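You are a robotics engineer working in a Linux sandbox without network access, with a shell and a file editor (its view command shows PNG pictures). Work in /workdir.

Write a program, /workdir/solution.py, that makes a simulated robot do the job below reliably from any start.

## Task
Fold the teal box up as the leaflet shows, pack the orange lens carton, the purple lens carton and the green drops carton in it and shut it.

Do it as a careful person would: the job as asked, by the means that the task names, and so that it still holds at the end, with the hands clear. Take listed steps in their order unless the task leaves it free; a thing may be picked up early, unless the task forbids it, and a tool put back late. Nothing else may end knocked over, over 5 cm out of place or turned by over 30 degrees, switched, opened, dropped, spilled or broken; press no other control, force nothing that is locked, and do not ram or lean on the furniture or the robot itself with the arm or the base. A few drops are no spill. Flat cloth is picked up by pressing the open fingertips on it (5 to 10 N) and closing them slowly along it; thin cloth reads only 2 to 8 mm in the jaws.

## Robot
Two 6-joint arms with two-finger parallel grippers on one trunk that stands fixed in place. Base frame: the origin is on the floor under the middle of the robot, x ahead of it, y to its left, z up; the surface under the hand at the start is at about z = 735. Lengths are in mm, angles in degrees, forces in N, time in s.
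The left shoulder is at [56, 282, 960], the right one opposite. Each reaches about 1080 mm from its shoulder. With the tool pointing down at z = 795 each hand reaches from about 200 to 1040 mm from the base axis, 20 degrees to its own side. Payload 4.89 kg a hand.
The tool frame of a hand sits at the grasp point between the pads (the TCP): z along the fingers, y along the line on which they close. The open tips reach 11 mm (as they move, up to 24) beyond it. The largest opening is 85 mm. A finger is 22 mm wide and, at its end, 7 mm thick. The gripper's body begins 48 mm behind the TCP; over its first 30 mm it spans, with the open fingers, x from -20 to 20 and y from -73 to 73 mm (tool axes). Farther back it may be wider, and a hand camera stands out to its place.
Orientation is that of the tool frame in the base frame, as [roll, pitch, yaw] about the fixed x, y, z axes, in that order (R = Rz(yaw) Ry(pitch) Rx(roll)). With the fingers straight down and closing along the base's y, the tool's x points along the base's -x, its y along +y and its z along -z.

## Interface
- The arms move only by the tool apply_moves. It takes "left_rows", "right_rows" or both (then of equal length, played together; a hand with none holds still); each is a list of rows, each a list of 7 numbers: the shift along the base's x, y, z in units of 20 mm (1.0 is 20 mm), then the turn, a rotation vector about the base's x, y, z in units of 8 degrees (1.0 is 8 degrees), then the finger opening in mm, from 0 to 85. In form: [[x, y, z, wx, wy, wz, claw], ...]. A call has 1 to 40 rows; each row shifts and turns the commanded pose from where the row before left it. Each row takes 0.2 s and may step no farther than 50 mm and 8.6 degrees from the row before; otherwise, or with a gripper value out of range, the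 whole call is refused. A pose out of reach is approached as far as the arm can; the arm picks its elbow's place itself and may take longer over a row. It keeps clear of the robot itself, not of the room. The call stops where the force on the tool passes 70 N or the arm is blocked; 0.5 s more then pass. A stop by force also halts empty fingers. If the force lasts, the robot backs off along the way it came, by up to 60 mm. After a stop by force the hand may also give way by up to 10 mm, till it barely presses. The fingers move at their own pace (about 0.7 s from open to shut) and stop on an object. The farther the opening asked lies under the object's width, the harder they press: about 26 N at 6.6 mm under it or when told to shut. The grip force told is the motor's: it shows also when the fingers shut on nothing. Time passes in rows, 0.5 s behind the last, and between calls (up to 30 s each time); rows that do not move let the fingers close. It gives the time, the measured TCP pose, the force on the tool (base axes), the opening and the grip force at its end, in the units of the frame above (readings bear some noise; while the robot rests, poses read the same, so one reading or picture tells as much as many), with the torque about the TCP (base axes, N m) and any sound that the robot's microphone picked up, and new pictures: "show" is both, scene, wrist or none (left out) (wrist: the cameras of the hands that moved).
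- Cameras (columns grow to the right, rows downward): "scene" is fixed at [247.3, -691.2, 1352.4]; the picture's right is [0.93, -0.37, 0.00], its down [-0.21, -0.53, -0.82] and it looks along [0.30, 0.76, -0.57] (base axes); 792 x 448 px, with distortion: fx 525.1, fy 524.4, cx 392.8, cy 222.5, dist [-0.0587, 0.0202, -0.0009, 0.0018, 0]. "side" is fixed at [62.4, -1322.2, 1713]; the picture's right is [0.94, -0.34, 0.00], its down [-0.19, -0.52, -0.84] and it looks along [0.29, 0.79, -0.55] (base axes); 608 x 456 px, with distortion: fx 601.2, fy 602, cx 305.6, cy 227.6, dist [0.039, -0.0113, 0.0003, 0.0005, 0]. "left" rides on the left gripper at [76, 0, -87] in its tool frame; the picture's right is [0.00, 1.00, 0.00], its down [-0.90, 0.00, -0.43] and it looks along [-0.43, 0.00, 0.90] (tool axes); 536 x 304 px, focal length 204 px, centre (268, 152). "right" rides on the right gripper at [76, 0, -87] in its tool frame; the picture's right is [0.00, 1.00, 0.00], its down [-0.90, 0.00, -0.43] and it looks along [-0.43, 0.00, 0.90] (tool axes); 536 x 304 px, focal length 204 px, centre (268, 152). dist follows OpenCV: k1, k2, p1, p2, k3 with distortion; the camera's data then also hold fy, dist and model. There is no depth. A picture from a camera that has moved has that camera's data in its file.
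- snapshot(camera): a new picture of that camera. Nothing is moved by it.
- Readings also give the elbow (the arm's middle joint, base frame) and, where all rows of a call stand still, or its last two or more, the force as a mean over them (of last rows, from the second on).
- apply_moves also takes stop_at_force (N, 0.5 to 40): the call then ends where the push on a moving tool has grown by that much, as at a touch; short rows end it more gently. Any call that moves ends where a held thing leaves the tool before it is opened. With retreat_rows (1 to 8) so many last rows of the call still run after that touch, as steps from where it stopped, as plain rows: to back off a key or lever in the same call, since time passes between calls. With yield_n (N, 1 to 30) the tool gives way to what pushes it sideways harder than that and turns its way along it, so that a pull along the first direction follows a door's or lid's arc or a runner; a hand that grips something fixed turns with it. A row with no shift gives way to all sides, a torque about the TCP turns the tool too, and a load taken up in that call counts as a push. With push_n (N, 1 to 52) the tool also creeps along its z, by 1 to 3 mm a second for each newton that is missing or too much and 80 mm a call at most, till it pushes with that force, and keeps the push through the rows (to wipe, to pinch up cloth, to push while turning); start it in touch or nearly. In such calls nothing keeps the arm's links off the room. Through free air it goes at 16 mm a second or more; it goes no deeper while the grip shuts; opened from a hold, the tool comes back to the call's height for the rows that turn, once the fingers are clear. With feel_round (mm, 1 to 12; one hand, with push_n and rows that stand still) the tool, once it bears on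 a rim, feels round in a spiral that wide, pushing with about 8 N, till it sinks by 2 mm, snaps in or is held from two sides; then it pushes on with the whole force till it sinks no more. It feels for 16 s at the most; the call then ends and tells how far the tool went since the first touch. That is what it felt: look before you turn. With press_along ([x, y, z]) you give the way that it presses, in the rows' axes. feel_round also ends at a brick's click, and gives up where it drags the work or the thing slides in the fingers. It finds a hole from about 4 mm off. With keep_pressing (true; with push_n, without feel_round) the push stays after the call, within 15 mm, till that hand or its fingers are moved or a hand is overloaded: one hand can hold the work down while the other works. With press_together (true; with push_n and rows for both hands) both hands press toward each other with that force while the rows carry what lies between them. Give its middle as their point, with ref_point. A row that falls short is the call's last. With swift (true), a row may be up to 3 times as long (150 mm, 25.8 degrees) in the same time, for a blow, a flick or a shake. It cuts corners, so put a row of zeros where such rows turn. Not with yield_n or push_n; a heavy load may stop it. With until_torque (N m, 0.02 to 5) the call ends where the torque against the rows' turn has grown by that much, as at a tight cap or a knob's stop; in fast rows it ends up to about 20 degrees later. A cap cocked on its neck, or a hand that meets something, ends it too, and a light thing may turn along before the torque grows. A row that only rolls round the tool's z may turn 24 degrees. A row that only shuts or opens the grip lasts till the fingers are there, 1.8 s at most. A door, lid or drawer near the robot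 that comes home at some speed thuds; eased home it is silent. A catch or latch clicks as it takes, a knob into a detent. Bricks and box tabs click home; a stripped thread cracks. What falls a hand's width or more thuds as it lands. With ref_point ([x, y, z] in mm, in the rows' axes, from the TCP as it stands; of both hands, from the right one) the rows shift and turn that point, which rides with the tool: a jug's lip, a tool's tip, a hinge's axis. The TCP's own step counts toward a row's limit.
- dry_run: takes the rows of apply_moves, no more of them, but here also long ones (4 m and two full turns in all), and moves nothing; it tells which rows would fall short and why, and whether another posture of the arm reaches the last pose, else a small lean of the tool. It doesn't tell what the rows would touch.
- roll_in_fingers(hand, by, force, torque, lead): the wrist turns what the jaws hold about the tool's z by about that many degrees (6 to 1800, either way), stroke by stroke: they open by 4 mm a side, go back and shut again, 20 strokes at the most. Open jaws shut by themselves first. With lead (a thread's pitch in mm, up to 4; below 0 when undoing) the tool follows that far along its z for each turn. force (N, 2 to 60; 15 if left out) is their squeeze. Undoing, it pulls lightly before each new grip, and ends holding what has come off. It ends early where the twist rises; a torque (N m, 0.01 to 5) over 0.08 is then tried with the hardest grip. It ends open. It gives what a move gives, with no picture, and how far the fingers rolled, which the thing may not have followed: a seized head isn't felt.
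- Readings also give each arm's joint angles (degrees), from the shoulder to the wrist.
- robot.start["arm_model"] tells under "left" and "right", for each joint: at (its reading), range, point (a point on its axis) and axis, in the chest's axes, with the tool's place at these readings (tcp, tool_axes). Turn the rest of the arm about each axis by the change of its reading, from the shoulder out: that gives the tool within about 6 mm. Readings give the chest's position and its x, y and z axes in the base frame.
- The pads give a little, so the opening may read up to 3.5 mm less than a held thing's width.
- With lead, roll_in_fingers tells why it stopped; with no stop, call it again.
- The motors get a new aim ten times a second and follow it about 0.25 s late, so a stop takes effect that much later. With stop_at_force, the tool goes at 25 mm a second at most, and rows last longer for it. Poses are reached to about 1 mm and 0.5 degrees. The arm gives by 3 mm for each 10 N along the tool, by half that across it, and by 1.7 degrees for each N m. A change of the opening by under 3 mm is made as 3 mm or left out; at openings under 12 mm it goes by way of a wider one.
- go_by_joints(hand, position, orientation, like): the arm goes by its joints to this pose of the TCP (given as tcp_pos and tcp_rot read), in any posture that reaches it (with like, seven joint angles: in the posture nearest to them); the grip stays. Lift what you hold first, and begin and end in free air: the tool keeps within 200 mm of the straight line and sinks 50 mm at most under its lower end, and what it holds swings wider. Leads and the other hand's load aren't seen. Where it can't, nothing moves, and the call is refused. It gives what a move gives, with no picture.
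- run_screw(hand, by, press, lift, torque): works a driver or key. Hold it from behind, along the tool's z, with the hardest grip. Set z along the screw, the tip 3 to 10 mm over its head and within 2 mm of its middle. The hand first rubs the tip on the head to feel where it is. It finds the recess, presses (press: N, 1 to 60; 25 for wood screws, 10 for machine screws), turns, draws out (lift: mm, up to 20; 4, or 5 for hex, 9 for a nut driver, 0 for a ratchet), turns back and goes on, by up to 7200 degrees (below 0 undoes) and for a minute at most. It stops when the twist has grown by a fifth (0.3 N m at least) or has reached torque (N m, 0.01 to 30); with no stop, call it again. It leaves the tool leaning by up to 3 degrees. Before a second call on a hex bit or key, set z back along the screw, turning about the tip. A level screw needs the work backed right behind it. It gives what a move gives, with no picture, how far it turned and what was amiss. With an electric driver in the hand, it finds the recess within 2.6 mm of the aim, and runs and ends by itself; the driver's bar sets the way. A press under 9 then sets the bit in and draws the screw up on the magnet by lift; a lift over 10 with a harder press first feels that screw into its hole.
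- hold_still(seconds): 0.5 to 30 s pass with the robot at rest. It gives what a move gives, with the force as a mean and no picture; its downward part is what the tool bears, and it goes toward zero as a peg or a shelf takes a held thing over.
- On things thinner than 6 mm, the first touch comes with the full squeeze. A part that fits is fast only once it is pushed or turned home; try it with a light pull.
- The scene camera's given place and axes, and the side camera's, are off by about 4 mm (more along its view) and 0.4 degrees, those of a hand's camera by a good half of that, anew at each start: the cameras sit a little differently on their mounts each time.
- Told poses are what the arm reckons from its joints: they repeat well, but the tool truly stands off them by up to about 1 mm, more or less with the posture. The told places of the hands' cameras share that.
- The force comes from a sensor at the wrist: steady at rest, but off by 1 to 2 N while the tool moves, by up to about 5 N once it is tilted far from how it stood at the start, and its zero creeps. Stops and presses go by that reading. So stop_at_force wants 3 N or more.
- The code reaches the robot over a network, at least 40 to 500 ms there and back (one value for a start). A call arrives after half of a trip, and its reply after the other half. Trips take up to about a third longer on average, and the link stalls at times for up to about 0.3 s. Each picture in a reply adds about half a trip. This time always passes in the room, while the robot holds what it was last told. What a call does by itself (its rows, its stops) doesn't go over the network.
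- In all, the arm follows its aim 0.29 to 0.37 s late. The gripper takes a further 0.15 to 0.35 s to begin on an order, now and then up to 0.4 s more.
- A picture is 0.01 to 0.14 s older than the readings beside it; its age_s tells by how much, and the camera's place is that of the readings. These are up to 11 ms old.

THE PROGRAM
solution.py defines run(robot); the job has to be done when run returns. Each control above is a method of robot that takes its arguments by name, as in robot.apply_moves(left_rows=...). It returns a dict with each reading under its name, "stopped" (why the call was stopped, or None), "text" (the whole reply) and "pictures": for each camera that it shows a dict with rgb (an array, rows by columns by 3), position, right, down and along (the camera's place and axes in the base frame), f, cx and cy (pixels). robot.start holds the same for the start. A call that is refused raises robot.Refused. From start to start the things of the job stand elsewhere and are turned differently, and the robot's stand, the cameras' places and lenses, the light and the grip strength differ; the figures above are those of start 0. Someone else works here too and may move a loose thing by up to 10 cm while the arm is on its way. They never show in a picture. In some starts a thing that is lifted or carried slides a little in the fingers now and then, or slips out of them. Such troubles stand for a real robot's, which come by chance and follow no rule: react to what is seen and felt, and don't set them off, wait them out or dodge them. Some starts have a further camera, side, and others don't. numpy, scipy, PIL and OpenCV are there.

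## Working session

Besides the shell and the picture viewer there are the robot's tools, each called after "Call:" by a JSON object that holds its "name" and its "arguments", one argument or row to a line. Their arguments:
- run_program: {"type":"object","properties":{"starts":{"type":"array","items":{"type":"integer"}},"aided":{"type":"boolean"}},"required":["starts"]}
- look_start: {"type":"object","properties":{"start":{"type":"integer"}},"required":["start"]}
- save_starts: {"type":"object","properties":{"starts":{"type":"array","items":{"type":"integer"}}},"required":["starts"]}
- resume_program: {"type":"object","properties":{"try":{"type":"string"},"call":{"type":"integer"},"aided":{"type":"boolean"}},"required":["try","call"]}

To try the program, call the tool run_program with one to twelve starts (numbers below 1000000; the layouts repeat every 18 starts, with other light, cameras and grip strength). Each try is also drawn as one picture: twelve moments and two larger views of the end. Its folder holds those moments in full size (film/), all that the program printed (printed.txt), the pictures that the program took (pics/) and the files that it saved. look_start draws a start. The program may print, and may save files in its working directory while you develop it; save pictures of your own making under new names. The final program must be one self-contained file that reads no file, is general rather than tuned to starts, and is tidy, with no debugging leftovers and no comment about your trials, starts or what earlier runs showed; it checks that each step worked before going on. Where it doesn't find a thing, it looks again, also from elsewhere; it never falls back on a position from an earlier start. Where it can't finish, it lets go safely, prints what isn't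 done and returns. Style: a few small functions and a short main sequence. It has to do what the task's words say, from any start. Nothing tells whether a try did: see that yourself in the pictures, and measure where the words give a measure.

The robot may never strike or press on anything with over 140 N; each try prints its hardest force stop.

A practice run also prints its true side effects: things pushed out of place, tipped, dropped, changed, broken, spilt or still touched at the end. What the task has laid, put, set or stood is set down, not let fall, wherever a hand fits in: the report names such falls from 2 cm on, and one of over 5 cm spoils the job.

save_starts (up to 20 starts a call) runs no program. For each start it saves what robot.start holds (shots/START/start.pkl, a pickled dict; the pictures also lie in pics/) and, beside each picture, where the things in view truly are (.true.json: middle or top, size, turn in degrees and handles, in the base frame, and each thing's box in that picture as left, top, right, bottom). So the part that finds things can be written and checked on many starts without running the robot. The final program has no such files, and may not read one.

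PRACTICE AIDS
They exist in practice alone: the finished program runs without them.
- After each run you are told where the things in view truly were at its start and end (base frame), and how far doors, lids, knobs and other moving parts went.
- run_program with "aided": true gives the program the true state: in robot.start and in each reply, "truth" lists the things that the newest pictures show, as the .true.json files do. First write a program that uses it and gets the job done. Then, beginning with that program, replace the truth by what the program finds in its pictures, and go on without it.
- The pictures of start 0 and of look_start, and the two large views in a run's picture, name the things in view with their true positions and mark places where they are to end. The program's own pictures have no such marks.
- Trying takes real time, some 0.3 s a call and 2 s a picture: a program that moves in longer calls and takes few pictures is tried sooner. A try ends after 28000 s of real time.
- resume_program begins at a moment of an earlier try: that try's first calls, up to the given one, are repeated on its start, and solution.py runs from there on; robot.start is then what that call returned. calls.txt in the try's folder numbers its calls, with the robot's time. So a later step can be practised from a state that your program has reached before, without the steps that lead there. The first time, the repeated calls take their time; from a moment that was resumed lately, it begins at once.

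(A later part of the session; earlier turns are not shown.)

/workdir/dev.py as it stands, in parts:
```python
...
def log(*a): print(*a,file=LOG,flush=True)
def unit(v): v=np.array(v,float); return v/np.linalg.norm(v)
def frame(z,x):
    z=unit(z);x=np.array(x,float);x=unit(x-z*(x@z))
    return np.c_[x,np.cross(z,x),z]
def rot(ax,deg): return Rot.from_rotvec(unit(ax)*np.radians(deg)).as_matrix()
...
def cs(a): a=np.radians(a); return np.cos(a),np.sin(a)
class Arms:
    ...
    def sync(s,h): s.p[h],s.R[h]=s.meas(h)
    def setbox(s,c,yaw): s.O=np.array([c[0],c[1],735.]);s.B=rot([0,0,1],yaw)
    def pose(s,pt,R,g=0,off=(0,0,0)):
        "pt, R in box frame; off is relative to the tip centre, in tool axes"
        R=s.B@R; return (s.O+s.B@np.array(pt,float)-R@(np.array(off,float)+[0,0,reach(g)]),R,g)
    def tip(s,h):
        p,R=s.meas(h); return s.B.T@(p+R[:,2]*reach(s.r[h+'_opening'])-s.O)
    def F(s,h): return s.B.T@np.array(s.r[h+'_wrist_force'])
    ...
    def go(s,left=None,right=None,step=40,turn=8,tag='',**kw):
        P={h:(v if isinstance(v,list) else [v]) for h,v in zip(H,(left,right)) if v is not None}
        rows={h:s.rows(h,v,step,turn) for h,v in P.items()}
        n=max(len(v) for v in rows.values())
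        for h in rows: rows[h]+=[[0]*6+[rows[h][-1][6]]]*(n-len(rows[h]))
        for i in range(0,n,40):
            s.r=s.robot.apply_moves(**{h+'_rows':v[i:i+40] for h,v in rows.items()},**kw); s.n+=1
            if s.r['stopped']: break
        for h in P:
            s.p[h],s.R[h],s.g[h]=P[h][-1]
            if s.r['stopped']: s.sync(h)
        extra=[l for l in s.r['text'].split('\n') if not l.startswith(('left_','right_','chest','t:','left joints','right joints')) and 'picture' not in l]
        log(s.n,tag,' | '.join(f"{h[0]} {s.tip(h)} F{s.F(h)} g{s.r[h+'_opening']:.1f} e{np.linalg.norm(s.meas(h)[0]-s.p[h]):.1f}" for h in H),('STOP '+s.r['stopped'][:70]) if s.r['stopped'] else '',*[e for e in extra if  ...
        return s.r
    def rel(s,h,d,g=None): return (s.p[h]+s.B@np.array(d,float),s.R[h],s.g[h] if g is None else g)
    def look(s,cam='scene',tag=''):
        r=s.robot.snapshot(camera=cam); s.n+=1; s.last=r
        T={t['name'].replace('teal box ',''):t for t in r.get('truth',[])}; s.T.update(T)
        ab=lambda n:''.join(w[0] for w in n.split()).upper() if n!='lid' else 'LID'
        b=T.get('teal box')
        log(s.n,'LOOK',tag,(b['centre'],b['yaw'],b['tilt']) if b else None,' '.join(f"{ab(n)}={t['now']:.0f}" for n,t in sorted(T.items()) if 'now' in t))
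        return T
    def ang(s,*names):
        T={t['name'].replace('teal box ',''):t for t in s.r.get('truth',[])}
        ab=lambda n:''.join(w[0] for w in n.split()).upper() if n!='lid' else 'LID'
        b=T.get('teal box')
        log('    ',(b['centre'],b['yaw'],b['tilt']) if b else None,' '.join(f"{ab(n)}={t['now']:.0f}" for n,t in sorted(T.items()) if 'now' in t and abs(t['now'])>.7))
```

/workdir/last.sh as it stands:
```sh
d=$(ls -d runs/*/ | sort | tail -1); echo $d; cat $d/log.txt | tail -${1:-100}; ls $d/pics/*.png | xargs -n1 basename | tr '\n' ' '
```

```bash
cd /workdir; sh last.sh
```

```text
runs/007_start2/
1  l [  0.1  59.5 120.6] F[ 1.7  0.3 -0.9] g0.0 e0.8 | r [ 150.7 -198.9  150.5] F[-0.1  0.2  0.6] g0.0 e1.3 
2  l [29.8 45.3 11.9] F[ 2.  -0.1 -0.7] g0.0 e0.4 | r [148.  -29.7  60.2] F[-0.5  0.1 -0.1] g0.0 e0.4 
3  l [30.1 45.   5.3] F[-5.1 -1.4 25.4] g0.0 e1.9 | r [147.5 -30.2  60.7] F[ 0.1 -0.1  0.2] g0.0 e0.8 
4  l [30.1 45.   5.3] F[-4.9 -1.9 25.5] g0.0 e1.9 | r [147.  -30.1   6.5] F[ 0.2 -0.1  0.9] g0.0 e1.1 
5  l [30.1 45.   5.3] F[-4.5 -1.4 25.2] g0.0 e1.9 | r [147.  -30.1   0.1] F[0.2 0.1 0.4] g0.0 e0.0 STOP stopped in row 10 (right hand): the force on the tool changed by as mu
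z 0.07506360772447351
6  l [30.2 45.   5.3] F[-4.8 -1.8 25.5] g0.0 e1.9 | r [141.9 -29.8  -0.2] F[-0.  -0.4  0. ] g0.0 e1.0 
7  l [30.2 45.   5.3] F[-5.  -1.2 25.5] g0.0 e1.9 | r [140.3 -30.1  -0. ] F[ 0.8 -0.6  0.8] g0.0 e1.4 
8  l [30.2 45.   5.3] F[-4.9 -1.4 26.2] g0.0 e1.9 | r [140.2 -30.1   0.2] F[ 6.3 -0.1  0.2] g0.0 e3.0 
9  l [30.2 45.   5.3] F[-5.2 -1.7 25.5] g0.0 e1.9 | r [139.5 -30.3   8.4] F[ 6.7 -0.8 -2.5] g0.0 e3.1 
     ([453.0, 145.0, 736.0], 1.0, 0) RS=9
10  l [30.  45.1  5.3] F[-4.6 -1.3 25.4] g0.0 e1.9 | r [135.  -29.5  16.9] F[-0.4 -0.1 -0.8] g0.0 e1.0 
     ([453.0, 145.0, 736.0], 0.0, 0) 
11  l [30.2 45.1  5.3] F[-4.9 -1.  25.6] g0.0 e1.9 | r [131.2 -29.8  24.5] F[-0.4 -0.3 -0.2] g0.0 e0.9 
     ([453.0, 145.0, 736.0], 0.0, 0) 
12  l [30.2 45.1  5.3] F[-4.6 -1.2 25.8] g0.0 e1.9 | r [123.6 -29.5  35. ] F[-0.  -0.3 -0.8] g0.0 e1.2 
     ([453.0, 145.0, 736.0], 0.0, 0) 
13  l [30.2 45.1  5.3] F[-4.9 -1.4 25.6] g0.0 e1.9 | r [112.9 -29.6  42.5] F[ 0.3 -0.1  0. ] g0.0 e0.8 
     ([453.0, 145.0, 736.0], 0.0, 0) 
14  l [30.2 45.1  5.3] F[-4.9 -0.9 25.6] g0.0 e1.9 | r [137.3 -29.6  42.1] F[0.  0.4 0.4] g0.0 e1.0 
     ([453.0, 145.0, 736.0], 0.0, 0) 
15  l [30.2 45.1  5.3] F[-5.2 -1.2 26.5] g0.0 e1.9 | r [152.  -29.7   0.7] F[-0.3 -0.4  0.5] g0.0 e1.1 
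     ([453.0, 145.0, 736.0], 0.0, 0) 
16 120 l [29.5 45.9  5.3] F[-5.9  1.3 26. ] g0.0 e2.2 | r [137.2 -31.1   2.1] F[12.3 -2.   0.6] g0.0 e6.0 
     ([451.0, 146.0, 736.0], -1.0, 0) RS=2
17 110 l [29.3 46.4  5.2] F[-6.   3.4 24.9] g0.0 e2.5 | r [122.7 -29.3  10.7] F[0.  0.  0.4] g0.0 e2.2 
     ([448.0, 148.0, 736.0], -3.0, 0) RS=1
18 100 l [29.5 46.3  5.2] F[-6.3  3.2 24.9] g0.0 e2.4 | r [112.3 -29.7  10.7] F[-0.4  0.1 -0.2] g0.0 e1.8 
     ([449.0, 148.0, 736.0], -3.0, 0) RS=1
19 90 l [29.7 46.1  5.3] F[-5.9  3.1 24.8] g0.0 e2.3 | r [102.2 -29.4  11.1] F[ 0.5 -0.6  0.3] g0.0 e1.6 
     ([449.0, 148.0, 736.0], -3.0, 0) RS=1
20 80 l [29.7 46.1  5.3] F[-4.7  1.9 24.2] g0.0 e2.3 | r [ 92.5 -29.1  10.9] F[-0.5 -0.2  0. ] g0.0 e2.0 
     ([449.0, 148.0, 736.0], -3.0, 0) RS=1
21 75 l [29.8 46.1  5.3] F[-4.5  1.4 24.4] g0.0 e2.3 | r [ 87.4 -30.2  10.9] F[-0.1 -0.1  0.1] g0.0 e1.8 
     ([449.0, 147.0, 736.0], -3.0, 0) RS=1
22  l [29.8 46.1  5.3] F[-4.8  1.7 25. ] g0.0 e2.3 | r [147.3 -30.   10.8] F[-0.5  0.   0.1] g0.0 e1.8 
     ([449.0, 147.0, 736.0], -3.0, 0) RS=1
24 LOOK  ([449.0, 147.0, 736.0], -3.0, 0) BW=0 FW=0 LBE=0 LLW=-0 LS=0 LID=-0 RBE=0 RFE=-0 RLW=0 RS=1 WT=-0
000_left.png 000_right.png 000_scene.png 000_side.png 011_right.png 012_right.png 013_right.png 014_right.png 016_right.png 017_right.png 018_right.png 019_right.png 021_right.png 022_right.png 023_right.png 024_right.png 026_right.png 027_right.png 030_right.png 
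```

```bash
cd /workdir; cat > solution.py <<'E'
import sys; sys.path.insert(0,'/workdir')
from dev import *
def run(robot):
    A=Arms(robot); A.setbox([452.4,144.8],0.7)
    c,s=cs(40)
    RL=frame([0,-s,-c],[-1,0,0])
    RR=frame([0,0,-1],[-1,0,0]); g=0
    off=(11,0,0)
    P=lambda u,z:A.pose([u,0,z],RR,g,off)
    A.go(left=A.pose([-40,20,120],RL),right=A.pose([140,-200,150],RR,g,off))
    A.go(left=A.pose([-40,-3,12],RL),right=P(137,60))
    A.go(left=[A.rel('left',[0,0,-5])]*6,push_n=35,keep_pressing=True,press_along=[0,0,-1])
    A.go(right=P(137,6))
    A.go(right=P(137,-5),stop_at_force=3,step=1)
    z=(A.tip('right'))[2]; log('z',z)
    A.go(right=P(130,z),step=4)
    u=123
    A.go(right=P(u,z),step=4)
    L=u-76.5
    for a0,a1 in((0,5),(5,10),(10,20),(20,30),(30,45),(45,60)):
        A.go(right=[P(u-L+L*cs(a)[0],z+L*cs(a)[1]) for a in np.arange(a0+5,a1+1,5)],show='wrist'); A.ang()
    A.go(right=A.rel('right',[25,0,0]),step=10,show='wrist'); A.ang()
    A.go(right=P(140,z+1),show='wrist'); A.ang()
    for u in (120,110,100,90,80,75):
        A.go(right=P(u,z+1 if u>110 else 12),show='wrist',step=5,tag=str(u)); A.ang()
    A.go(right=P(135,12),show='wrist',step=10); A.ang()
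    robot.hold_still(seconds=10);A.n+=1
    A.look('right')
E
```

```text
(no output)
```

Call:
{"name": "run_program", "arguments": {
  "starts": [2],
  "aided": true
}}

```text
start 2: the program ran to its end; ended at 44 s after 24 calls; force stops 0; side effects: parcel is still touched; picture: runs/008_start2/film.png
truly, at the start (base frame, mm): teal box middle [452.0, 145.0, 736.0], turned 1.0 degrees; orange lens carton middle [559.0, -322.0, 744.0], turned 42.0 degrees; teal box inside top [452.0, 146.0, 738.0], turned 1.0 degrees; purple lens carton middle [389.0, -286.0, 744.0], turned -69.0 degrees; green drops carton middle [567.0, -116.0, 744.0], turned -111.0 degrees; teal box right side middle [556.0, 146.0, 736.0], turned to -0.0 degrees (shut 90.0, open 0.0); teal box right back ear middle [554.0, 253.0, 736.0], turned to 0.0 degrees (shut 90.0, open 0.0); teal box back wall middle [451.0, 253.0, 736.0], turned to -0.0 degrees (shut 90.0, open 0.0); teal box right front ear middle [557.0, 38.0, 736.0], turned to -0.0 degrees (shut 90.0, open 0.0); teal box right lid wing middle [543.0, 360.0, 736.0], turned to 0.0 degrees (shut 90.0, open 0.0); box leaflet middle [813.0, 43.0, 868.0], turned -85.0 degrees; teal box front wall middle [454.0, 36.0, 736.0], turned to -0.0 degrees (shut 90.0, open 0.0); teal box lid middle [450.0, 356.0, 736.0], turned to 0.0 degrees (shut 90.0, open 0.0); teal box wall top middle [454.0, 6.0, 736.0], turned to -0.0 degrees (shut 90.0, open 0.0); teal box left side middle [349.0, 144.0, 736.0], turned to -0.0 degrees (shut 90.0, open 0.0); teal box left back ear middle [348.0, 251.0, 736.0], turned to 0.0 degrees (shut 90.0, open 0.0)
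truly, at the end (base frame, mm): teal box middle [453.0, 144.0, 736.0], turned 0.0 degrees; orange lens carton middle [559.0, -322.0, 744.0], turned 42.0 degrees; teal box inside top [453.0, 146.0, 738.0], turned 0.0 degrees; purple lens carton middle [389.0, -286.0, 744.0], turned -69.0 degrees; green drops carton middle [567.0, -116.0, 744.0], turned -111.0 degrees; teal box right side middle [548.0, 145.0, 755.0], turned to 43.5 degrees (shut 90.0, open 0.0); teal box left side middle [349.0, 144.0, 737.0], turned to 0.1 degrees (shut 90.0, open 0.0); teal box back wall middle [452.0, 253.0, 736.0], turned to 0.1 degrees (shut 90.0, open 0.0); teal box left back ear middle [349.0, 251.0, 737.0], turned to 0.1 degrees (shut 90.0, open 0.0); teal box right back ear middle [547.0, 253.0, 755.0], turned to 0.3 degrees (shut 90.0, open 0.0); teal box right front ear middle [549.0, 38.0, 755.0], turned to -0.0 degrees (shut 90.0, open 0.0); teal box front wall middle [453.0, 36.0, 737.0], turned to 0.0 degrees (shut 90.0, open 0.0); teal box left front ear middle [350.0, 36.0, 737.0], turned to 0.0 degrees (shut 90.0, open 0.0); teal box wall top middle [454.0, 6.0, 737.0], turned to -0.0 degrees (shut 90.0, open 0.0); teal box inner wall middle [454.0, -23.0, 737.0], turned to -0.0 degrees (shut 90.0, open 0.0); teal box lid middle [451.0, 356.0, 737.0], turned to -0.1 degrees (shut 90.0, open 0.0)
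truly, parts that move: teal box right side turns from 90 (shut) to 0 (open) degrees: -0 at the start, -0 to 89.9 on the way, 43.5 at the end; teal box right back ear turns from 90 (shut) to 0 (open) degrees: 0 at the start, 0 to 0.3 on the way, 0.3 at the end; teal box back wall turns from 90 (shut) to 0 (open) degrees: -0 at the start, -0 to 0.1 on the way, 0.1 at the end; teal box right front ear turns from 90 (shut) to 0 (open) degrees: -0 at the start, -0 to -0 on the way, -0 at the end; teal box right lid wing turns from 90 (shut) to 0 (open) degrees: 0 at the start, 0 to 0 on the way, 0 at the end; teal box front wall turns from 90 (shut) to 0 (open) degrees: -0 at the start, -0 to -0 on the way, 0 at the end; teal box lid turns from 90 (shut) to 0 (open) degrees: 0 at the start, -0.1 to 0 on the way, -0.1 at the end; teal box wall top turns from 90 (shut) to 0 (open) degrees: -0 at the start, -0 to -0 on the way, -0 at the end
```

```bash
cd /workdir; sh last.sh
```

```text
runs/008_start2/
1  l [-40.3  19.3 120.3] F[ 1.   0.5 -0.8] g0.0 e0.8 | r [ 150.2 -199.4  150.3] F[ 0.2 -0.2  0.1] g0.0 e1.0 
2  l [-40.7  -3.1  12.2] F[ 1.3 -0.  -0.6] g0.0 e0.7 | r [148.4  -0.7  60.7] F[-0.4  0.3  0.3] g0.0 e1.1 
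3  l [-40.2  -3.1   5.5] F[-3.8 -0.9 34.1] g0.0 e1.7 | r [148.   -0.8  61. ] F[ 0.3 -0.2  0.3] g0.0 e1.3 
4  l [-40.2  -3.1   5.5] F[-4.  -1.3 34.5] g0.0 e1.7 | r [147.8  -0.2   6.8] F[-0.3 -0.5  0.2] g0.0 e0.8 
5  l [-40.1  -3.1   5.5] F[-3.5 -1.3 34.1] g0.0 e1.7 | r [147.6   0.4   0.1] F[-0.3 -0.4  0.4] g0.0 e0.0 STOP stopped in row 9 (right hand): the force on the tool changed by as muc
z 0.0750274725340887
6  l [-40.   -3.1   5.5] F[-4.  -1.3 34. ] g0.0 e1.7 | r [141.7   0.2  -0. ] F[-0.  -0.3  0. ] g0.0 e0.7 
7  l [-40.1  -3.1   5.5] F[-4.  -1.4 34.6] g0.0 e1.7 | r [140.3  -0.2   0.8] F[14.6  3.4  0. ] g0.0 e6.0 
8  l [-40.2  -3.1   5.5] F[-4.3 -1.1 35. ] g0.0 e1.7 | r [140.1  -0.3   4.7] F[14.   3.1 -1. ] g0.0 e5.9 
     ([453.0, 144.0, 736.0], 1.0, 0) RS=5
9  l [-40.3  -3.1   5.5] F[-4.5 -1.3 34.9] g0.0 e1.7 | r [139.3  -0.3   8.8] F[14.5  1.8 -1.2] g0.0 e5.7 
     ([453.0, 144.0, 736.0], 0.0, 0) RS=10
10  l [-40.3  -3.2   5.5] F[-4.6 -1.2 34.8] g0.0 e1.7 | r [137.4  -0.6  17.1] F[13.9  1.3 -0.2] g0.0 e5.9 
     ([453.0, 144.0, 736.0], 0.0, 0) RS=19
11  l [-40.3  -3.2   5.5] F[-4.4 -1.5 35.1] g0.0 e1.7 | r [133.9  -0.6  25.2] F[13.6  1.   1.9] g0.0 e6.1 
     ([453.0, 144.0, 736.0], 0.0, 0) RS=28
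12  l [-40.4  -3.2   5.5] F[-4.8 -1.  34.2] g0.0 e1.7 | r [126.3  -0.7  36.5] F[12.9 -0.9  6.7] g0.0 e6.6 
     ([452.0, 144.0, 736.0], 0.0, 0) RS=43
13  l [-40.4  -3.2   5.5] F[-3.8 -1.3 34.2] g0.0 e1.7 | r [115.9  -0.3  45.5] F[10.5 -2.5  9.2] g0.0 e7.1 
     ([452.0, 144.0, 736.0], 0.0, 0) RS=58
14  l [-40.4  -3.1   5.5] F[-4.3 -1.2 34.8] g0.0 e1.7 | r [136.5  -0.   40.3] F[-0.7  0.3  0.3] g0.0 e0.8 
     ([452.0, 144.0, 736.0], 0.0, 0) RS=26
15  l [-40.3  -3.1   5.5] F[-4.  -1.4 34.5] g0.0 e1.7 | r [151.2  -0.2   0.7] F[-0.3  0.   0.3] g0.0 e0.5 
     ([452.0, 144.0, 736.0], 0.0, 0) RS=26
16 120 l [-40.3  -3.1   5.5] F[-4.6 -0.8 34.6] g0.0 e1.7 | r [134.1  -1.2   2.3] F[ 7.3 -0.8  2.3] g0.0 e3.5 
     ([452.0, 144.0, 736.0], 0.0, 0) RS=28
17 110 l [-40.3  -3.1   5.5] F[-4.4 -1.2 34.8] g0.0 e1.7 | r [125.1  -0.7  13.6] F[7.1 1.1 4.6] g0.0 e4.4 
     ([452.0, 144.0, 736.0], 0.0, 0) RS=46
18 100 l [-40.3  -3.1   5.5] F[-4.3 -1.3 34.2] g0.0 e1.7 | r [113.9  -0.2  13.6] F[ 5.6 -0.2  3.3] g0.0 e3.3 
     ([452.0, 144.0, 736.0], 0.0, 0) RS=61
19 90 l [-40.3  -3.1   5.5] F[-3.8 -1.1 34.2] g0.0 e1.7 | r [103.1  -0.6  13.5] F[4.6 0.4 3.7] g0.0 e2.6 
     ([452.0, 144.0, 736.0], 0.0, 0) RS=74
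20 80 l [-40.3  -3.1   5.5] F[-4.  -0.9 34.2] g0.0 e1.7 | r [93.8 -0.7 15.4] F[ 4.2 -1.   6.8] g0.0 e4.4 
     ([452.0, 144.0, 736.0], 0.0, 0) RS=84
21 75 l [-40.3  -3.1   5.5] F[-4.  -1.2 33.5] g0.0 e1.7 | r [88.7 -0.5 15.9] F[4.2 0.4 8.3] g0.0 e4.8 
     ([452.0, 144.0, 736.0], 0.0, 0) RS=90
22  l [-40.3  -3.1   5.5] F[-4.2 -1.4 34.4] g0.0 e1.7 | r [146.7  -0.3  11.4] F[-0.6 -0.1 -0.1] g0.0 e1.0 
     ([453.0, 144.0, 736.0], 0.0, 0) RS=44
24 LOOK  ([453.0, 144.0, 736.0], 0.0, 0) BW=0 FW=0 IW=-0 LBE=0 LFE=0 LS=0 LID=-0 RBE=0 RFE=-0 RS=44 WT=-0
000_left.png 000_right.png 000_scene.png 000_side.png 010_right.png 011_right.png 012_right.png 013_right.png 015_right.png 016_right.png 017_right.png 018_right.png 020_right.png 021_right.png 022_right.png 023_right.png 025_right.png 026_right.png 027_right.png 030_right.png 
```

```bash
cd /workdir; cat > solution.py <<'E'
import sys; sys.path.insert(0,'/workdir')
from dev import *
def run(robot):
    A=Arms(robot); A.setbox([452.6,144.4],0.2)
    RR=frame([0,0,-1],[-1,0,0]); g=0
    off=(11,0,0)
    P=lambda u,z:A.pose([u,0,z],RR,g,off)
    def C(a,r=42):
        c,s=cs(a); return P(76.5+r*c+1.3*s,1.3+r*s-1.3*c)
    A.go(right=P(130,25))
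    lo=40
    for top,hold in ((120,0),(120,0),(120,20),(140,0),(160,0),(175,0)):
        A.go(right=[C(a) for a in np.arange(lo,top+1,5 if top==175 else 10)],show='wrist',tag=str(top)); A.ang()
        if hold: log(robot.hold_still(seconds=hold)['right_wrist_force'])
        A.go(right=[C(a) for a in np.arange(top,lo-1,-10)],show='wrist'); A.ang()
    robot.hold_still(seconds=30);A.n+=1
    A.look('right')
E
```

```text
(no output)
```

Call:
{"name": "resume_program", "arguments": {
  "try": "008_start2",
  "call": 22,
  "aided": true
}}

```text
start 2: the program ran to its end; ended at 123 s after 16 calls; force stops 0; side effects: parcel is still touched; picture: runs/009_start2/film.png
truly, at the start (base frame, mm): teal box middle [452.0, 145.0, 736.0], turned 1.0 degrees; orange lens carton middle [559.0, -322.0, 744.0], turned 42.0 degrees; teal box inside top [452.0, 146.0, 738.0], turned 1.0 degrees; purple lens carton middle [389.0, -286.0, 744.0], turned -69.0 degrees; green drops carton middle [567.0, -116.0, 744.0], turned -111.0 degrees; teal box right side middle [556.0, 146.0, 736.0], turned to -0.0 degrees (shut 90.0, open 0.0); teal box right back ear middle [554.0, 253.0, 736.0], turned to 0.0 degrees (shut 90.0, open 0.0); teal box back wall middle [451.0, 253.0, 736.0], turned to -0.0 degrees (shut 90.0, open 0.0); teal box right front ear middle [557.0, 38.0, 736.0], turned to -0.0 degrees (shut 90.0, open 0.0); teal box right lid wing middle [543.0, 360.0, 736.0], turned to 0.0 degrees (shut 90.0, open 0.0); box leaflet middle [813.0, 43.0, 868.0], turned -85.0 degrees; teal box front wall middle [454.0, 36.0, 736.0], turned to -0.0 degrees (shut 90.0, open 0.0); teal box lid middle [450.0, 356.0, 736.0], turned to 0.0 degrees (shut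 90.0, open 0.0); teal box wall top middle [454.0, 6.0, 736.0], turned to -0.0 degrees (shut 90.0, open 0.0); teal box left side middle [349.0, 144.0, 736.0], turned to -0.0 degrees (shut 90.0, open 0.0); teal box left back ear middle [348.0, 251.0, 736.0], turned to 0.0 degrees (shut 90.0, open 0.0)
truly, at the end (base frame, mm): teal box middle [453.0, 145.0, 736.0], turned 0.0 degrees; orange lens carton middle [559.0, -322.0, 744.0], turned 42.0 degrees; teal box inside top [453.0, 146.0, 738.0], turned 0.0 degrees; purple lens carton middle [389.0, -286.0, 744.0], turned -69.0 degrees; green drops carton middle [567.0, -116.0, 744.0], turned -111.0 degrees; teal box right side middle [531.0, 145.0, 763.0], turned to 87.6 degrees (shut 90.0, open 0.0); teal box left side middle [350.0, 144.0, 737.0], turned to 0.2 degrees (shut 90.0, open 0.0); teal box back wall middle [452.0, 253.0, 736.0], turned to 0.2 degrees (shut 90.0, open 0.0); teal box right front ear middle [549.0, 44.0, 762.0], turned to -37.0 degrees (shut 90.0, open 0.0); teal box right back ear middle [547.0, 247.0, 762.0], turned to -36.9 degrees (shut 90.0, open 0.0); teal box left back ear middle [349.0, 251.0, 737.0], turned to 0.2 degrees (shut 90.0, open 0.0); teal box front wall middle [454.0, 36.0, 737.0], turned to 0.0 degrees (shut 90.0, open 0.0); teal box left front ear middle [351.0, 36.0, 737.0], turned to 0.0 degrees (shut 90.0, open 0.0); teal box wall top middle [454.0, 6.0, 737.0], turned to -0.0 degrees (shut 90.0, open 0.0); teal box inner wall middle [454.0, -23.0, 737.0], turned to -0.0 degrees (shut 90.0, open 0.0); teal box lid middle [451.0, 356.0, 737.0], turned to -0.2 degrees (shut 90.0, open 0.0)
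truly, parts that move: teal box right side turns from 90 (shut) to 0 (open) degrees: -0 at the start, -0 to 160.9 on the way, 87.6 at the end; teal box right back ear turns from 90 (shut) to 0 (open) degrees: 0 at the start, -76.3 to 0.3 on the way, -36.9 at the end; teal box back wall turns from 90 (shut) to 0 (open) degrees: -0 at the start, -0 to 0.2 on the way, 0.2 at the end; teal box right front ear turns from 90 (shut) to 0 (open) degrees: -0 at the start, -76.4 to -0 on the way, -37 at the end; teal box right lid wing turns from 90 (shut) to 0 (open) degrees: 0 at the start, 0 to 0 on the way, 0 at the end; teal box front wall turns from 90 (shut) to 0 (open) degrees: -0 at the start, -0 to -0 on the way, 0 at the end; teal box lid turns from 90 (shut) to 0 (open) degrees: 0 at the start, -0.2 to 0 on the way, -0.2 at the end; teal box wall top turns from 90 (shut) to 0 (open) degrees: -0 at the start, -0 to -0 on the way, -0 at the end
```

```bash
cd /workdir; sh last.sh
```

```text
runs/009_start2/
1  l [-40.4  -3.5   5.3] F[-4.3 -0.5 34.5] g0.0 e0.1 | r [141.   -0.1  24.8] F[-0.  -0.1  0. ] g0.0 e0.2 
2 120 l [-40.3  -3.5   5.3] F[-3.7 -1.1 34.4] g0.0 e0.1 | r [68.3 -0.  39.3] F[ 3.7 -0.4 -0.3] g0.0 e1.1 
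     ([453.0, 144.0, 736.0], 0.0, 0) RS=118
3  l [-40.3  -3.5   5.3] F[-3.8 -1.3 34.6] g0.0 e0.1 | r [119.6   0.2  27.1] F[-0.7 -0.4  0.1] g0.0 e1.0 
     ([453.0, 144.0, 736.0], 0.0, 0) RS=60
4 120 l [-40.2  -3.4   5.3] F[-4.2 -0.9 34.2] g0.0 e0.2 | r [67.7  0.1 39.3] F[ 4.2 -0.4 -0.3] g0.0 e1.0 
     ([453.0, 144.0, 736.0], 0.0, 0) RS=119
5  l [-40.2  -3.4   5.3] F[-3.6 -1.2 33.9] g0.0 e0.2 | r [120.2   0.1  27. ] F[-0.3  0.   0.1] g0.0 e0.5 
     ([453.0, 144.0, 736.0], 0.0, 0) RS=63
6 120 l [-40.2  -3.4   5.3] F[-4.  -1.5 34.4] g0.0 e0.2 | r [67.5 -0.2 39. ] F[ 3.3 -0.4  0. ] g0.0 e0.7 
     ([453.0, 144.0, 736.0], 0.0, 0) RS=120
[2.9, -0.5, 0.1]
7  l [-40.   -3.3   5.3] F[-3.3 -0.9 34.7] g0.0 e0.4 | r [120.2   0.1  27.1] F[-0.4 -0.1  0.4] g0.0 e0.4 
     ([453.0, 144.0, 736.0], 0.0, 0) RS=71
8 140 l [-40.   -3.3   5.3] F[-2.6 -0.9 34.4] g0.0 e0.4 | r [57.9 -0.1 31.5] F[ 5.3 -0.6  3.8] g0.0 e2.7 
     ([453.0, 144.0, 736.0], 0.0, 0) RBE=-2 RFE=-2 RS=136
9  l [-39.9  -3.3   5.3] F[-2.9 -1.1 34.3] g0.0 e0.5 | r [119.6   0.3  27.1] F[-0.1  0.   0.4] g0.0 e1.0 
     ([453.0, 144.0, 736.0], 0.0, 0) RBE=-1 RFE=-1 RS=75
10 160 l [-39.9  -3.3   5.3] F[-2.8 -0.9 33.6] g0.0 e0.5 | r [52.9  0.3 26.4] F[ 9.8 -3.4 17.3] g0.0 e10.4 
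     ([453.0, 144.0, 736.0], 0.0, 0) RBE=-20 RFE=-20 RS=145
11  l [-39.9  -3.3   5.3] F[-2.9 -0.7 34.1] g0.0 e0.5 | r [119.9   0.1  26.8] F[-0.3 -0.1  0.8] g0.0 e0.8 
     ([453.0, 144.0, 736.0], 0.0, 0) RBE=-12 RFE=-12 RS=81
12 175 l [-39.9  -3.3   5.3] F[-2.  -0.3 33.5] g0.0 e0.5 | r [47.5 -0.  16.1] F[ 2.3 -4.6 21.2] g0.0 e10.0 
     ([453.0, 145.0, 736.0], 0.0, 0) RBE=-76 RFE=-76 RS=161
13  l [-39.8  -3.1   5.2] F[-2.9 -0.7 34.4] g0.0 e0.7 | r [117.8  -0.4  30.1] F[-0.3  0.1  0.2] g0.0 e0.5 
     ([453.0, 145.0, 736.0], 0.0, 0) RBE=-37 RFE=-37 RS=88
15 LOOK  ([453.0, 145.0, 736.0], 0.0, 0) BW=0 FW=0 IW=-0 LBE=0 LFE=0 LS=0 LID=-0 RBE=-37 RFE=-37 RS=88 WT=-0
028_right.png 031_right.png 032_right.png 033_right.png 035_right.png 036_right.png 039_right.png 040_right.png 042_right.png 043_right.png 045_right.png 046_right.png 048_right.png 051_right.png 
```

```bash
cd /workdir; cat > dev2.py <<'E'
from dev import *
Z=np.array([0,0,1.]);U=np.array([1.,0,0]);V=np.array([0,1.,0])
PIV={'right side':(76.5,0),'left side':(-76.5,0),'back wall':(0,81),'front wall':(0,-82)}
def locate(A,cam='scene'):
    T=A.look(cam); b=T['teal box']
    P=[(0,0)];Q=[b['centre'][:2]]
    for n,p in PIV.items():
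        if n in T: P.append(p);Q.append(T[n]['pivot'][:2])
    P=np.array(P,float);Q=np.array(Q,float);pm,qm=P.mean(0),Q.mean(0)
    a=np.arctan2(np.cross(np.c_[P-pm,P[:,0]*0],np.c_[Q-qm,P[:,0]*0])[:,2].sum(),((P-pm)*(Q-qm)).sum()) if len(P)>2 else np.radians(b['yaw'])
    c=qm-rot(Z,np.degrees(a))[:2,:2]@pm
    A.setbox(c,np.degrees(a)); log('box',c,round(np.degrees(a),2))
def lean(d,deg,cam):
    c,s=cs(deg); return frame(-s*unit(d)-c*Z,cam)
def go(A,h,p,**kw): return A.go(**{h:p},**kw)
def hold(A,h,pt,R,n=30,via=90):
    pt=np.array([pt[0],pt[1],0.])
    go(A,h,[A.pose(pt+via*Z,R),A.pose(pt+10*Z,R)])
    go(A,h,[A.rel(h,[0,0,-3])]*5,push_n=n,keep_pressing=True,press_along=[0,0,-1],tag='hold')
def up(A,h,z=100):
    go(A,h,A.rel(h,[0,0,z-A.tip(h)[2]]))
def wait(A,t):
    while t>0: A.r=A.robot.hold_still(seconds=min(t,30));A.n+=1;t-=30
def lift(A,h,hinge,out,L,R,N=13,top=55,show='none'):
    "friction lift with narrow side; returns contact->pose function"
    out=np.array(out,float);hinge=np.array([hinge[0],hinge[1],0.])
    off=(-11*np.sign(R[:,0]@out),0,0)
    P=lambda r,z:A.pose(hinge+r*out+z*Z,R,0,off)
    go(A,h,[P(L+8,max(80,A.tip(h)[2])),P(L+8,6)])
    go(A,h,P(L+8,-5),stop_at_force=3,step=1)
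    z=A.tip(h)[2]; f0=A.F(h)@out
    r=L-2.5
    go(A,h,P(r,z),step=4)
    for i in range(3):
        f=A.F(h)@out-f0
        if f>N-1.5: break
        r-=min(3,(N-f)/2.8); go(A,h,P(r,z),step=4)
    go(A,h,[P(r*cs(a)[0],z+r*cs(a)[1]) for a in np.arange(5,top+1,5)],tag='lift',show=show)
    if show!='none':A.ang()
    return P
def arc(P,a0,a1,r,da=10,t=1.3):
    n=max(1,int(np.ceil(abs(a1-a0)/da)))
    return [P(r*cs(a)[0]+t*cs(a)[1],1.3+r*cs(a)[1]-t*cs(a)[0]) for a in np.linspace(a0,a1,n+1)]
E
cat > solution.py <<'E'
import sys; sys.path.insert(0,'/workdir')
from dev2 import *
import time
def run(robot):
    t0=time.time()
    A=Arms(robot); locate(A)
    RB=lean(V,40,-U); RF=lean(V,0,-U)
    A.go(right=A.pose([140,-200,150],RF))
    for s,T in ((1,20),(-1,60)):
        hold(A,'left',(-25*s,0),RB,35)
        P=lift(A,'right',(76.5*s,0),s*U,52.5,RF,show='wrist')
        A.go(right=[P(50,48),P(62,20)],step=15)
        A.go(right=arc(P,30,134,42),show='wrist');A.ang()
        wait(A,T)
        A.go(right=arc(P,134,60,42),show='wrist');A.ang()
        up(A,'right',100)
        A.go(right=A.pose([0,-150,110],RF))
        up(A,'left',30)
    hold(A,'left',(0,30),RB,30,via=30)
    for s,top,T in ((1,150,0),(-1,150,10)):
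        def E(a,r=42,z=32):
            c,sn=cs(a); e=np.array([-s*sn,-c,0]); n=np.array([s*c,-sn,0])
            return A.pose(np.array([s*80,-79.3,z])+r*e+n*12,RF)
        A.go(right=[E(-20,z=100),E(-20)])
        A.go(right=[E(a) for a in range(-20,91,10)],show='wrist');A.ang()
        A.go(right=[E(a) for a in range(100,top+1,10)],show='both');A.ang()
        wait(A,T)
        A.go(right=[E(a) for a in range(top,59,-10)],show='wrist');A.ang()
        up(A,'right',100)
    A.go(right=A.pose([0,-200,110],RF),show='both');A.ang()
    log(time.time()-t0)
E
```

```text
(no output)
```

Call:
{"name": "run_program", "arguments": {
  "starts": [2],
  "aided": true
}}

```text
start 2: the program ran to its end; ended at 172 s after 46 calls; force stops 1, the hardest at 70 N; side effects: parcel is still touched; picture: runs/010_start2/film.png
truly, at the start (base frame, mm): teal box middle [452.0, 145.0, 736.0], turned 1.0 degrees; orange lens carton middle [559.0, -322.0, 744.0], turned 42.0 degrees; teal box inside top [452.0, 146.0, 738.0], turned 1.0 degrees; purple lens carton middle [389.0, -286.0, 744.0], turned -69.0 degrees; green drops carton middle [567.0, -116.0, 744.0], turned -111.0 degrees; teal box right side middle [556.0, 146.0, 736.0], turned to -0.0 degrees (shut 90.0, open 0.0); teal box right back ear middle [554.0, 253.0, 736.0], turned to 0.0 degrees (shut 90.0, open 0.0); teal box back wall middle [451.0, 253.0, 736.0], turned to -0.0 degrees (shut 90.0, open 0.0); teal box right front ear middle [557.0, 38.0, 736.0], turned to -0.0 degrees (shut 90.0, open 0.0); teal box right lid wing middle [543.0, 360.0, 736.0], turned to 0.0 degrees (shut 90.0, open 0.0); box leaflet middle [813.0, 43.0, 868.0], turned -85.0 degrees; teal box front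 wall middle [454.0, 36.0, 736.0], turned to -0.0 degrees (shut 90.0, open 0.0); teal box lid middle [450.0, 356.0, 736.0], turned to 0.0 degrees (shut 90.0, open 0.0); teal box wall top middle [454.0, 6.0, 736.0], turned to -0.0 degrees (shut 90.0, open 0.0); teal box left side middle [349.0, 144.0, 736.0], turned to -0.0 degrees (shut 90.0, open 0.0); teal box left back ear middle [348.0, 251.0, 736.0], turned to 0.0 degrees (shut 90.0, open 0.0)
truly, at the end (base frame, mm): teal box middle [456.0, 144.0, 736.0], turned 1.0 degrees; orange lens carton middle [559.0, -322.0, 744.0], turned 42.0 degrees; teal box inside top [456.0, 145.0, 738.0], turned 1.0 degrees; purple lens carton middle [389.0, -286.0, 744.0], turned -69.0 degrees; green drops carton middle [567.0, -116.0, 744.0], turned -111.0 degrees; teal box back wall middle [455.0, 252.0, 736.0], turned to 0.1 degrees (shut 90.0, open 0.0); teal box left side middle [353.0, 143.0, 737.0], turned to 0.1 degrees (shut 90.0, open 0.0); teal box right side middle [559.0, 145.0, 737.0], turned to 1.1 degrees (shut 90.0, open 0.0); teal box left back ear middle [352.0, 250.0, 737.0], turned to 0.2 degrees (shut 90.0, open 0.0); teal box right back ear middle [558.0, 252.0, 737.0], turned to 0.1 degrees (shut 90.0, open 0.0); teal box inner wall middle [458.0, -24.0, 737.0], turned to -0.0 degrees (shut 90.0, open 0.0); teal box wall top middle [458.0, 6.0, 737.0], turned to -0.0 degrees (shut 90.0, open 0.0); teal box front wall middle [457.0, 35.0, 737.0], turned to 0.1 degrees (shut 90.0, open 0.0); teal box lid middle [454.0, 355.0, 737.0], turned to -0.1 degrees (shut 90.0, open 0.0); teal box left front ear middle [354.0, 35.0, 737.0], turned to 0.2 degrees (shut 90.0, open 0.0); teal box right front ear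 middle [560.0, 37.0, 737.0], turned to -0.0 degrees (shut 90.0, open 0.0)
truly, parts that move: teal box right side turns from 90 (shut) to 0 (open) degrees: -0 at the start, -0 to 1.1 on the way, 1.1 at the end; teal box right back ear turns from 90 (shut) to 0 (open) degrees: 0 at the start, 0 to 0.1 on the way, 0.1 at the end; teal box back wall turns from 90 (shut) to 0 (open) degrees: -0 at the start, -0 to 0.1 on the way, 0.1 at the end; teal box right front ear turns from 90 (shut) to 0 (open) degrees: -0 at the start, -0 to -0 on the way, -0 at the end; teal box right lid wing turns from 90 (shut) to 0 (open) degrees: 0 at the start, 0 to 0 on the way, 0 at the end; teal box front wall turns from 90 (shut) to 0 (open) degrees: -0 at the start, -0 to 0.1 on the way, 0.1 at the end; teal box lid turns from 90 (shut) to 0 (open) degrees: 0 at the start, -0.1 to 0 on the way, -0.1 at the end; teal box wall top turns from 90 (shut) to 0 (open) degrees: -0 at the start, -0 to -0 on the way, -0 at the end
```

```bash
cd /workdir; sh last.sh
```

```text
runs/010_start2/
1 LOOK  ([452.0, 145.0, 736.0], 1.0, 0) BW=-0 FW=-0 LBE=0 LS=-0 LID=0 RBE=0 RFE=-0 RLW=0 RS=-0 WT=-0
box [452.4 144.8] 0.36
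2  l [135.5  44.  261.8] F[-0.8  0.6 -0.1] g85.2 e0.1 | r [ 140.1 -199.4  150. ] F[-0.4 -0.2  0.1] g0.0 e0.7 
3  l [-25.1  -0.7  10.2] F[-0.1 -0.2 -1.4] g0.0 e0.7 | r [ 140.1 -199.9  150.3] F[-0.2  0.   0. ] g0.0 e0.3 
4 hold l [-24.8  -0.2   5.3] F[-3.6 -1.1 33.3] g0.0 e1.9 | r [ 139.5 -200.   150.4] F[ 0.1 -0.2 -0.3] g0.0 e0.6 
5  l [-24.7  -0.2   5.3] F[-4.4 -1.7 36.1] g0.0 e1.9 | r [147.2  -0.4   7.2] F[-0.4  0.   0.3] g0.0 e1.5 
6  l [-24.7  -0.2   5.3] F[-3.5 -0.9 35.9] g0.0 e1.9 | r [146.7  -0.6  -0. ] F[-0.2  0.1  0.2] g0.0 e0.0 STOP stopped in row 10 (right hand): the force on the tool changed by as mu
7  l [-24.7  -0.2   5.3] F[-4.2 -1.  36.4] g0.0 e1.9 | r [140.2   0.1   0.2] F[ 4.6 -0.7  0.1] g0.0 e2.6 
8  l [-24.7  -0.2   5.3] F[-4.4 -0.7 36.7] g0.0 e1.9 | r [140.1   0.1   0.4] F[11.5  0.5 -0.2] g0.0 e5.2 
9 lift l [-24.7  -0.2   5.3] F[-3.6 -0.5 36.1] g0.0 e1.9 | r [115.4   0.3  38.1] F[-0.5  0.6 -0.3] g0.0 e1.1 
     ([453.0, 145.0, 736.0], 1.0, 0) RS=1
10  l [-24.6  -0.1   5.3] F[-3.5 -0.9 35.9] g0.0 e1.9 | r [150.5   0.2  20.1] F[-0.7 -0.2  0.3] g0.0 e1.0 
11  l [-24.6  -0.1   5.3] F[-3.6 -1.1 35.9] g0.0 e1.9 | r [59.8  1.  32.3] F[-0.3  0.   0. ] g0.0 e1.2 
     ([453.0, 145.0, 736.0], 1.0, 0) RS=1
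13  l [-24.3  -0.    5.3] F[-3.3 -0.7 36.5] g0.0 e2.0 | r [110.5   0.5  36.8] F[-0.7 -0.2  0. ] g0.0 e1.0 
     ([453.0, 145.0, 736.0], 1.0, 0) RS=1
14  l [-24.3  -0.    5.3] F[-2.8 -0.4 35.5] g0.0 e2.0 | r [109.8   0.6 100.2] F[-0.1  0.  -0.9] g0.0 e0.6 
15  l [-24.3  -0.3   5.3] F[-2.3 -0.5 35.1] g0.0 e2.0 | r [   2.4 -148.4  109. ] F[-0.3  0.2  0.3] g0.0 e3.0 
16  l [-25.5   0.1  18.7] F[ 1.7 -0.5 -1.1] g0.0 e13.0 | r [   2.5 -148.4  109. ] F[-0.5  0.1 -0.3] g0.0 e3.1 
17  l [25.9 -1.   6.2] F[ 0.1 -0.5  1.4] g0.0 e0.0 | r [   2.3 -148.5  109.2] F[-0.6  0.4  0.3] g0.0 e2.8 STOP stopped in row 4 (left hand): the force on the tool passed its limit a stops so far: 1, the hardest at 70 N
18 hold l [25.8 -0.1  5.2] F[-5.9  1.8 33.7] g0.3 e2.2 | r [   1.8 -148.8  109.3] F[ 0.1 -0.3 -0.1] g0.0 e2.2  stops so far: 1, the hardest at 70 N
19  l [25.9 -0.2  5.2] F[-5.7  2.2 34.1] g0.9 e2.1 | r [-146.3    1.     5.3] F[-0.3  0.7  0.4] g0.0 e2.1  stops so far: 1, the hardest at 70 N
20  l [26.  -0.2  5.2] F[-5.   1.6 33.5] g0.9 e2.1 | r [-146.7    0.6    0.1] F[0.  0.6 0.8] g0.0 e0.0 STOP stopped in row 8 (right hand): the force on the tool changed by as muc stops so far: 1, the hardest at 70 N
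21  l [26.  -0.2  5.2] F[-4.8  1.5 33.5] g0.9 e2.1 | r [-139.1    0.8   -0. ] F[-5.9  0.4  0.8] g0.0 e1.7  stops so far: 1, the hardest at 70 N
22  l [27.2 -0.   5. ] F[-1.  -0.6 35.3] g0.9 e2.4 | r [-138.1    0.9    0.2] F[-11.4  -1.2   3.4] g0.0 e3.1  stops so far: 1, the hardest at 70 N
23  l [27.4 -0.1  5.1] F[-0.7 -0.5 35.5] g0.9 e2.5 | r [-137.9    0.9    0.2] F[-13.5  -1.1   3.7] g0.0 e3.4  stops so far: 1, the hardest at 70 N
24 lift l [27.7 -0.1  4.8] F[ 0.3 -0.9 35.6] g0.9 e2.5 | r [-114.4    0.3   38.4] F[-0.3 -0.1  0.1] g0.0 e0.3  stops so far: 1, the hardest at 70 N
     ([455.0, 145.0, 736.0], 1.0, 0) RS=1
25  l [27.7  0.   4.8] F[ 0.8 -0.8 34.5] g0.9 e2.6 | r [-149.9   -0.4   19.6] F[ 0.2 -0.5  0.4] g0.0 e0.7  stops so far: 1, the hardest at 70 N
26  l [27.7  0.   4.8] F[ 0.4 -1.3 35.6] g0.9 e2.6 | r [-59.5  -0.4  32.7] F[-0.3 -0.1  0.8] g0.0 e0.6  stops so far: 1, the hardest at 70 N
     ([455.0, 145.0, 736.0], 1.0, 0) RS=1
29  l [27.9  0.   4.7] F[ 0.9 -0.4 35.1] g1.2 e2.6 | r [-110.   -0.   37.] F[0.3 0.1 0.5] g0.0 e0.4  stops so far: 1, the hardest at 70 N
     ([455.0, 145.0, 736.0], 1.0, 0) RS=1
30  l [27.9  0.   4.7] F[ 0.8  0.2 35.5] g1.2 e2.6 | r [-109.9   -0.3  100. ] F[-0.2  0.  -0.1] g0.0 e0.4  stops so far: 1, the hardest at 70 N
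31  l [27.9  0.   4.7] F[ 0.1  0.5 35.9] g1.2 e2.6 | r [  -0.1 -151.1  109.9] F[-0.3  0.4  0.5] g0.0 e1.2  stops so far: 1, the hardest at 70 N
32  l [26.2 -0.7 18.5] F[ 1.1 -0.9 -1. ] g0.0 e10.2 | r [   0.3 -150.7  109.4] F[-0.6 -0.2  0.4] g0.0 e1.0  stops so far: 1, the hardest at 70 N
33  l [ 0.2 30.3  5.2] F[-0.7 -0.4 16.1] g0.3 e4.9 | r [  -0.1 -150.1  109.5] F[-0.3  0.1 -0.2] g0.0 e0.6  stops so far: 1, the hardest at 70 N
34 hold l [ 0.2 30.5  5.1] F[-2.4 -1.  30.3] g0.9 e2.2 | r [  -0.4 -150.3  109.7] F[-0.3  0.3  0. ] g0.0 e0.6  stops so far: 1, the hardest at 70 N
35  l [ 0.3 30.5  5.1] F[-2.1 -1.9 29.7] g0.9 e2.2 | r [ 104.8 -114.8   32.6] F[-0.2  0.   0.3] g0.0 e1.0  stops so far: 1, the hardest at 70 N
36  l [ 0.3 30.5  5.1] F[-1.8 -1.5 29.8] g0.9 e2.2 | r [ 37.1 -91.9  31.5] F[-0.1 -0.2  0.7] g0.0 e1.2  stops so far: 1, the hardest at 70 N
     ([456.0, 144.0, 736.0], 1.0, 0) RS=1
37  l [ 0.3 30.5  5.1] F[-2.1 -1.5 29.5] g0.9 e2.2 | r [ 48.2 -49.3  32. ] F[-0.1  0.1  0.2] g0.0 e0.6  stops so far: 1, the hardest at 70 N
     ([456.0, 144.0, 736.0], 1.0, 0) RS=1
38  l [ 0.4 30.5  5.1] F[-2.1 -0.8 29.5] g0.9 e2.3 | r [  49.1 -111.6   32.4] F[-0.5  0.6  0.4] g0.0 e1.1  stops so far: 1, the hardest at 70 N
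     ([456.0, 144.0, 736.0], 1.0, 0) RS=1
39  l [ 0.4 30.5  5.1] F[-1.4 -0.8 29.4] g0.9 e2.3 | r [  48.8 -111.3  100.2] F[0.2 0.5 0.1] g0.0 e1.2  stops so far: 1, the hardest at 70 N
40  l [ 0.4 30.5  5.1] F[-1.9 -1.5 29.1] g0.9 e2.3 | r [-106.2 -115.5   32.1] F[-0.3 -0.2  0.6] g0.0 e1.1  stops so far: 1, the hardest at 70 N
41  l [ 0.5 30.5  5.1] F[-1.7 -1.2 30. ] g0.9 e2.3 | r [-38.7 -92.2  31.9] F[-0.5  0.2  0.4] g0.0 e1.1  stops so far: 1, the hardest at 70 N
     ([456.0, 144.0, 736.0], 1.0, 0) RS=1
42  l [ 0.6 30.5  5.1] F[-1.4 -1.5 29.4] g0.9 e2.3 | r [-48.7 -49.1  32.1] F[ 0.2 -0.7  0. ] g0.0 e0.2  stops so far: 1, the hardest at 70 N
     ([456.0, 144.0, 736.0], 1.0, 0) RS=1
44  l [ 0.7 30.5  5.1] F[-1.4 -1.3 29.6] g0.9 e2.3 | r [ -50.1 -111.1   32.1] F[-0.2  0.6  0.5] g0.0 e0.6  stops so far: 1, the hardest at 70 N
     ([456.0, 144.0, 736.0], 1.0, 0) RS=1
45  l [ 0.7 30.5  5.1] F[-1.2  0.1 29. ] g0.9 e2.3 | r [ -50.  -111.6  100.6] F[-0.2  0.4  0.1] g0.0 e1.2  stops so far: 1, the hardest at 70 N
46  l [ 0.7 30.5  5.1] F[-1.1 -0.3 29.5] g0.9 e2.3 | r [   0.2 -200.9  110.1] F[0.1 0.9 0.6] g0.0 e1.0  stops so far: 1, the hardest at 70 N
     ([456.0, 144.0, 736.0], 1.0, 0) RS=1
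304.4544894695282
000_left.png 000_right.png 000_scene.png 000_side.png 001_scene.png 011_right.png 014_right.png 017_right.png 031_right.png 034_right.png 039_right.png 047_right.png 048_right.png 048_scene.png 049_right.png 052_right.png 054_right.png 054_scene.png 057_right.png 059_right.png 059_scene.png 
```

```bash
cd /workdir; sed -i "s/'right joints'))/'right joints','stops so far'))/" dev.py; python3 - <<'E'
s=open('dev2.py').read()
a=s.index('def up(');b=s.index('def wait')
s=s[:a]+'''def up(A,h,z=100):
    go(A,h,A.rel(h,[0,0,max(z-A.tip(h)[2],15)]))
def release(A,h,z=30):
    go(A,h,A.rel(h,[0,0,z+10])); A.sync(h)
'''+s[b:]
a=s.index('def lift(');b=s.index('def arc')
s=s[:a]+'''def lift(A,h,hinge,out,L,R,N=15,top=55,show='none',da=1.5,breaks=()):
    "friction lift with narrow side; returns contact->pose function"
    out=np.array(out,float);hinge=np.array([hinge[0],hinge[1],0.])
    off=(-11*np.sign(R[:,0]@out),0,0)
    P=lambda r,z:A.pose(hinge+r*out+z*Z,R,0,off)
    go(A,h,[P(L+8,max(80,A.tip(h)[2])),P(L+8,5)])
    go(A,h,P(L+8,-5),stop_at_force=3,step=1)
    z=A.tip(h)[2]; f0=A.F(h)@out
    r=L-3
    go(A,h,P(r,z),step=4)
    for i in range(3):
        f=A.F(h)@out-f0
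        if f>N-1.5: break
        r-=min(3,(N-f)/2.8); go(A,h,P(r,z),step=4)
    an=list(np.arange(da,21,da));an+=list(np.arange(an[-1]+4,top+1,4))
    lo=0
    for hi in list(breaks)+[top+1]:
        go(A,h,[P(r*cs(a)[0],z+r*cs(a)[1]) for a in an if lo<a<=hi],tag=f'lift N{N} da{da} to {hi}',show=show);lo=hi
        if show!='none':A.ang()
    return P
'''+s[b:]
open('dev2.py','w').write(s)
E
cat > solution.py <<'E'
import sys; sys.path.insert(0,'/workdir')
from dev2 import *
import time
def run(robot):
    t0=time.time()
    A=Arms(robot); A.setbox([452.4,144.8],0.5)
    RB=lean(V,40,-U); RF=lean(V,0,-U)
    A.go(right=A.pose([140,-200,150],RF))
    for s,v,hu,L,N,da in ((1,0,76.5,52.5,12,1),(-1,0,76.5,52.5,16,2),(1,226,72.3,44.2,16,1),(-1,226,72.3,44.2,20,4)):
        hold(A,'left',(-25*s,v-3),RB,40)
        P=lift(A,'right',(hu*s,v),s*U,L,RF,N=N,da=da,top=40,breaks=(21,))
        A.go(right=A.rel('right',[20*s,0,20]))
        A.go(right=A.rel('right',[0,0,60]))
        A.go(right=A.pose([s*100,v-150,130],RF))
        release(A,'left',80)
    log(time.time()-t0)
E
```

```text
(no output)
```

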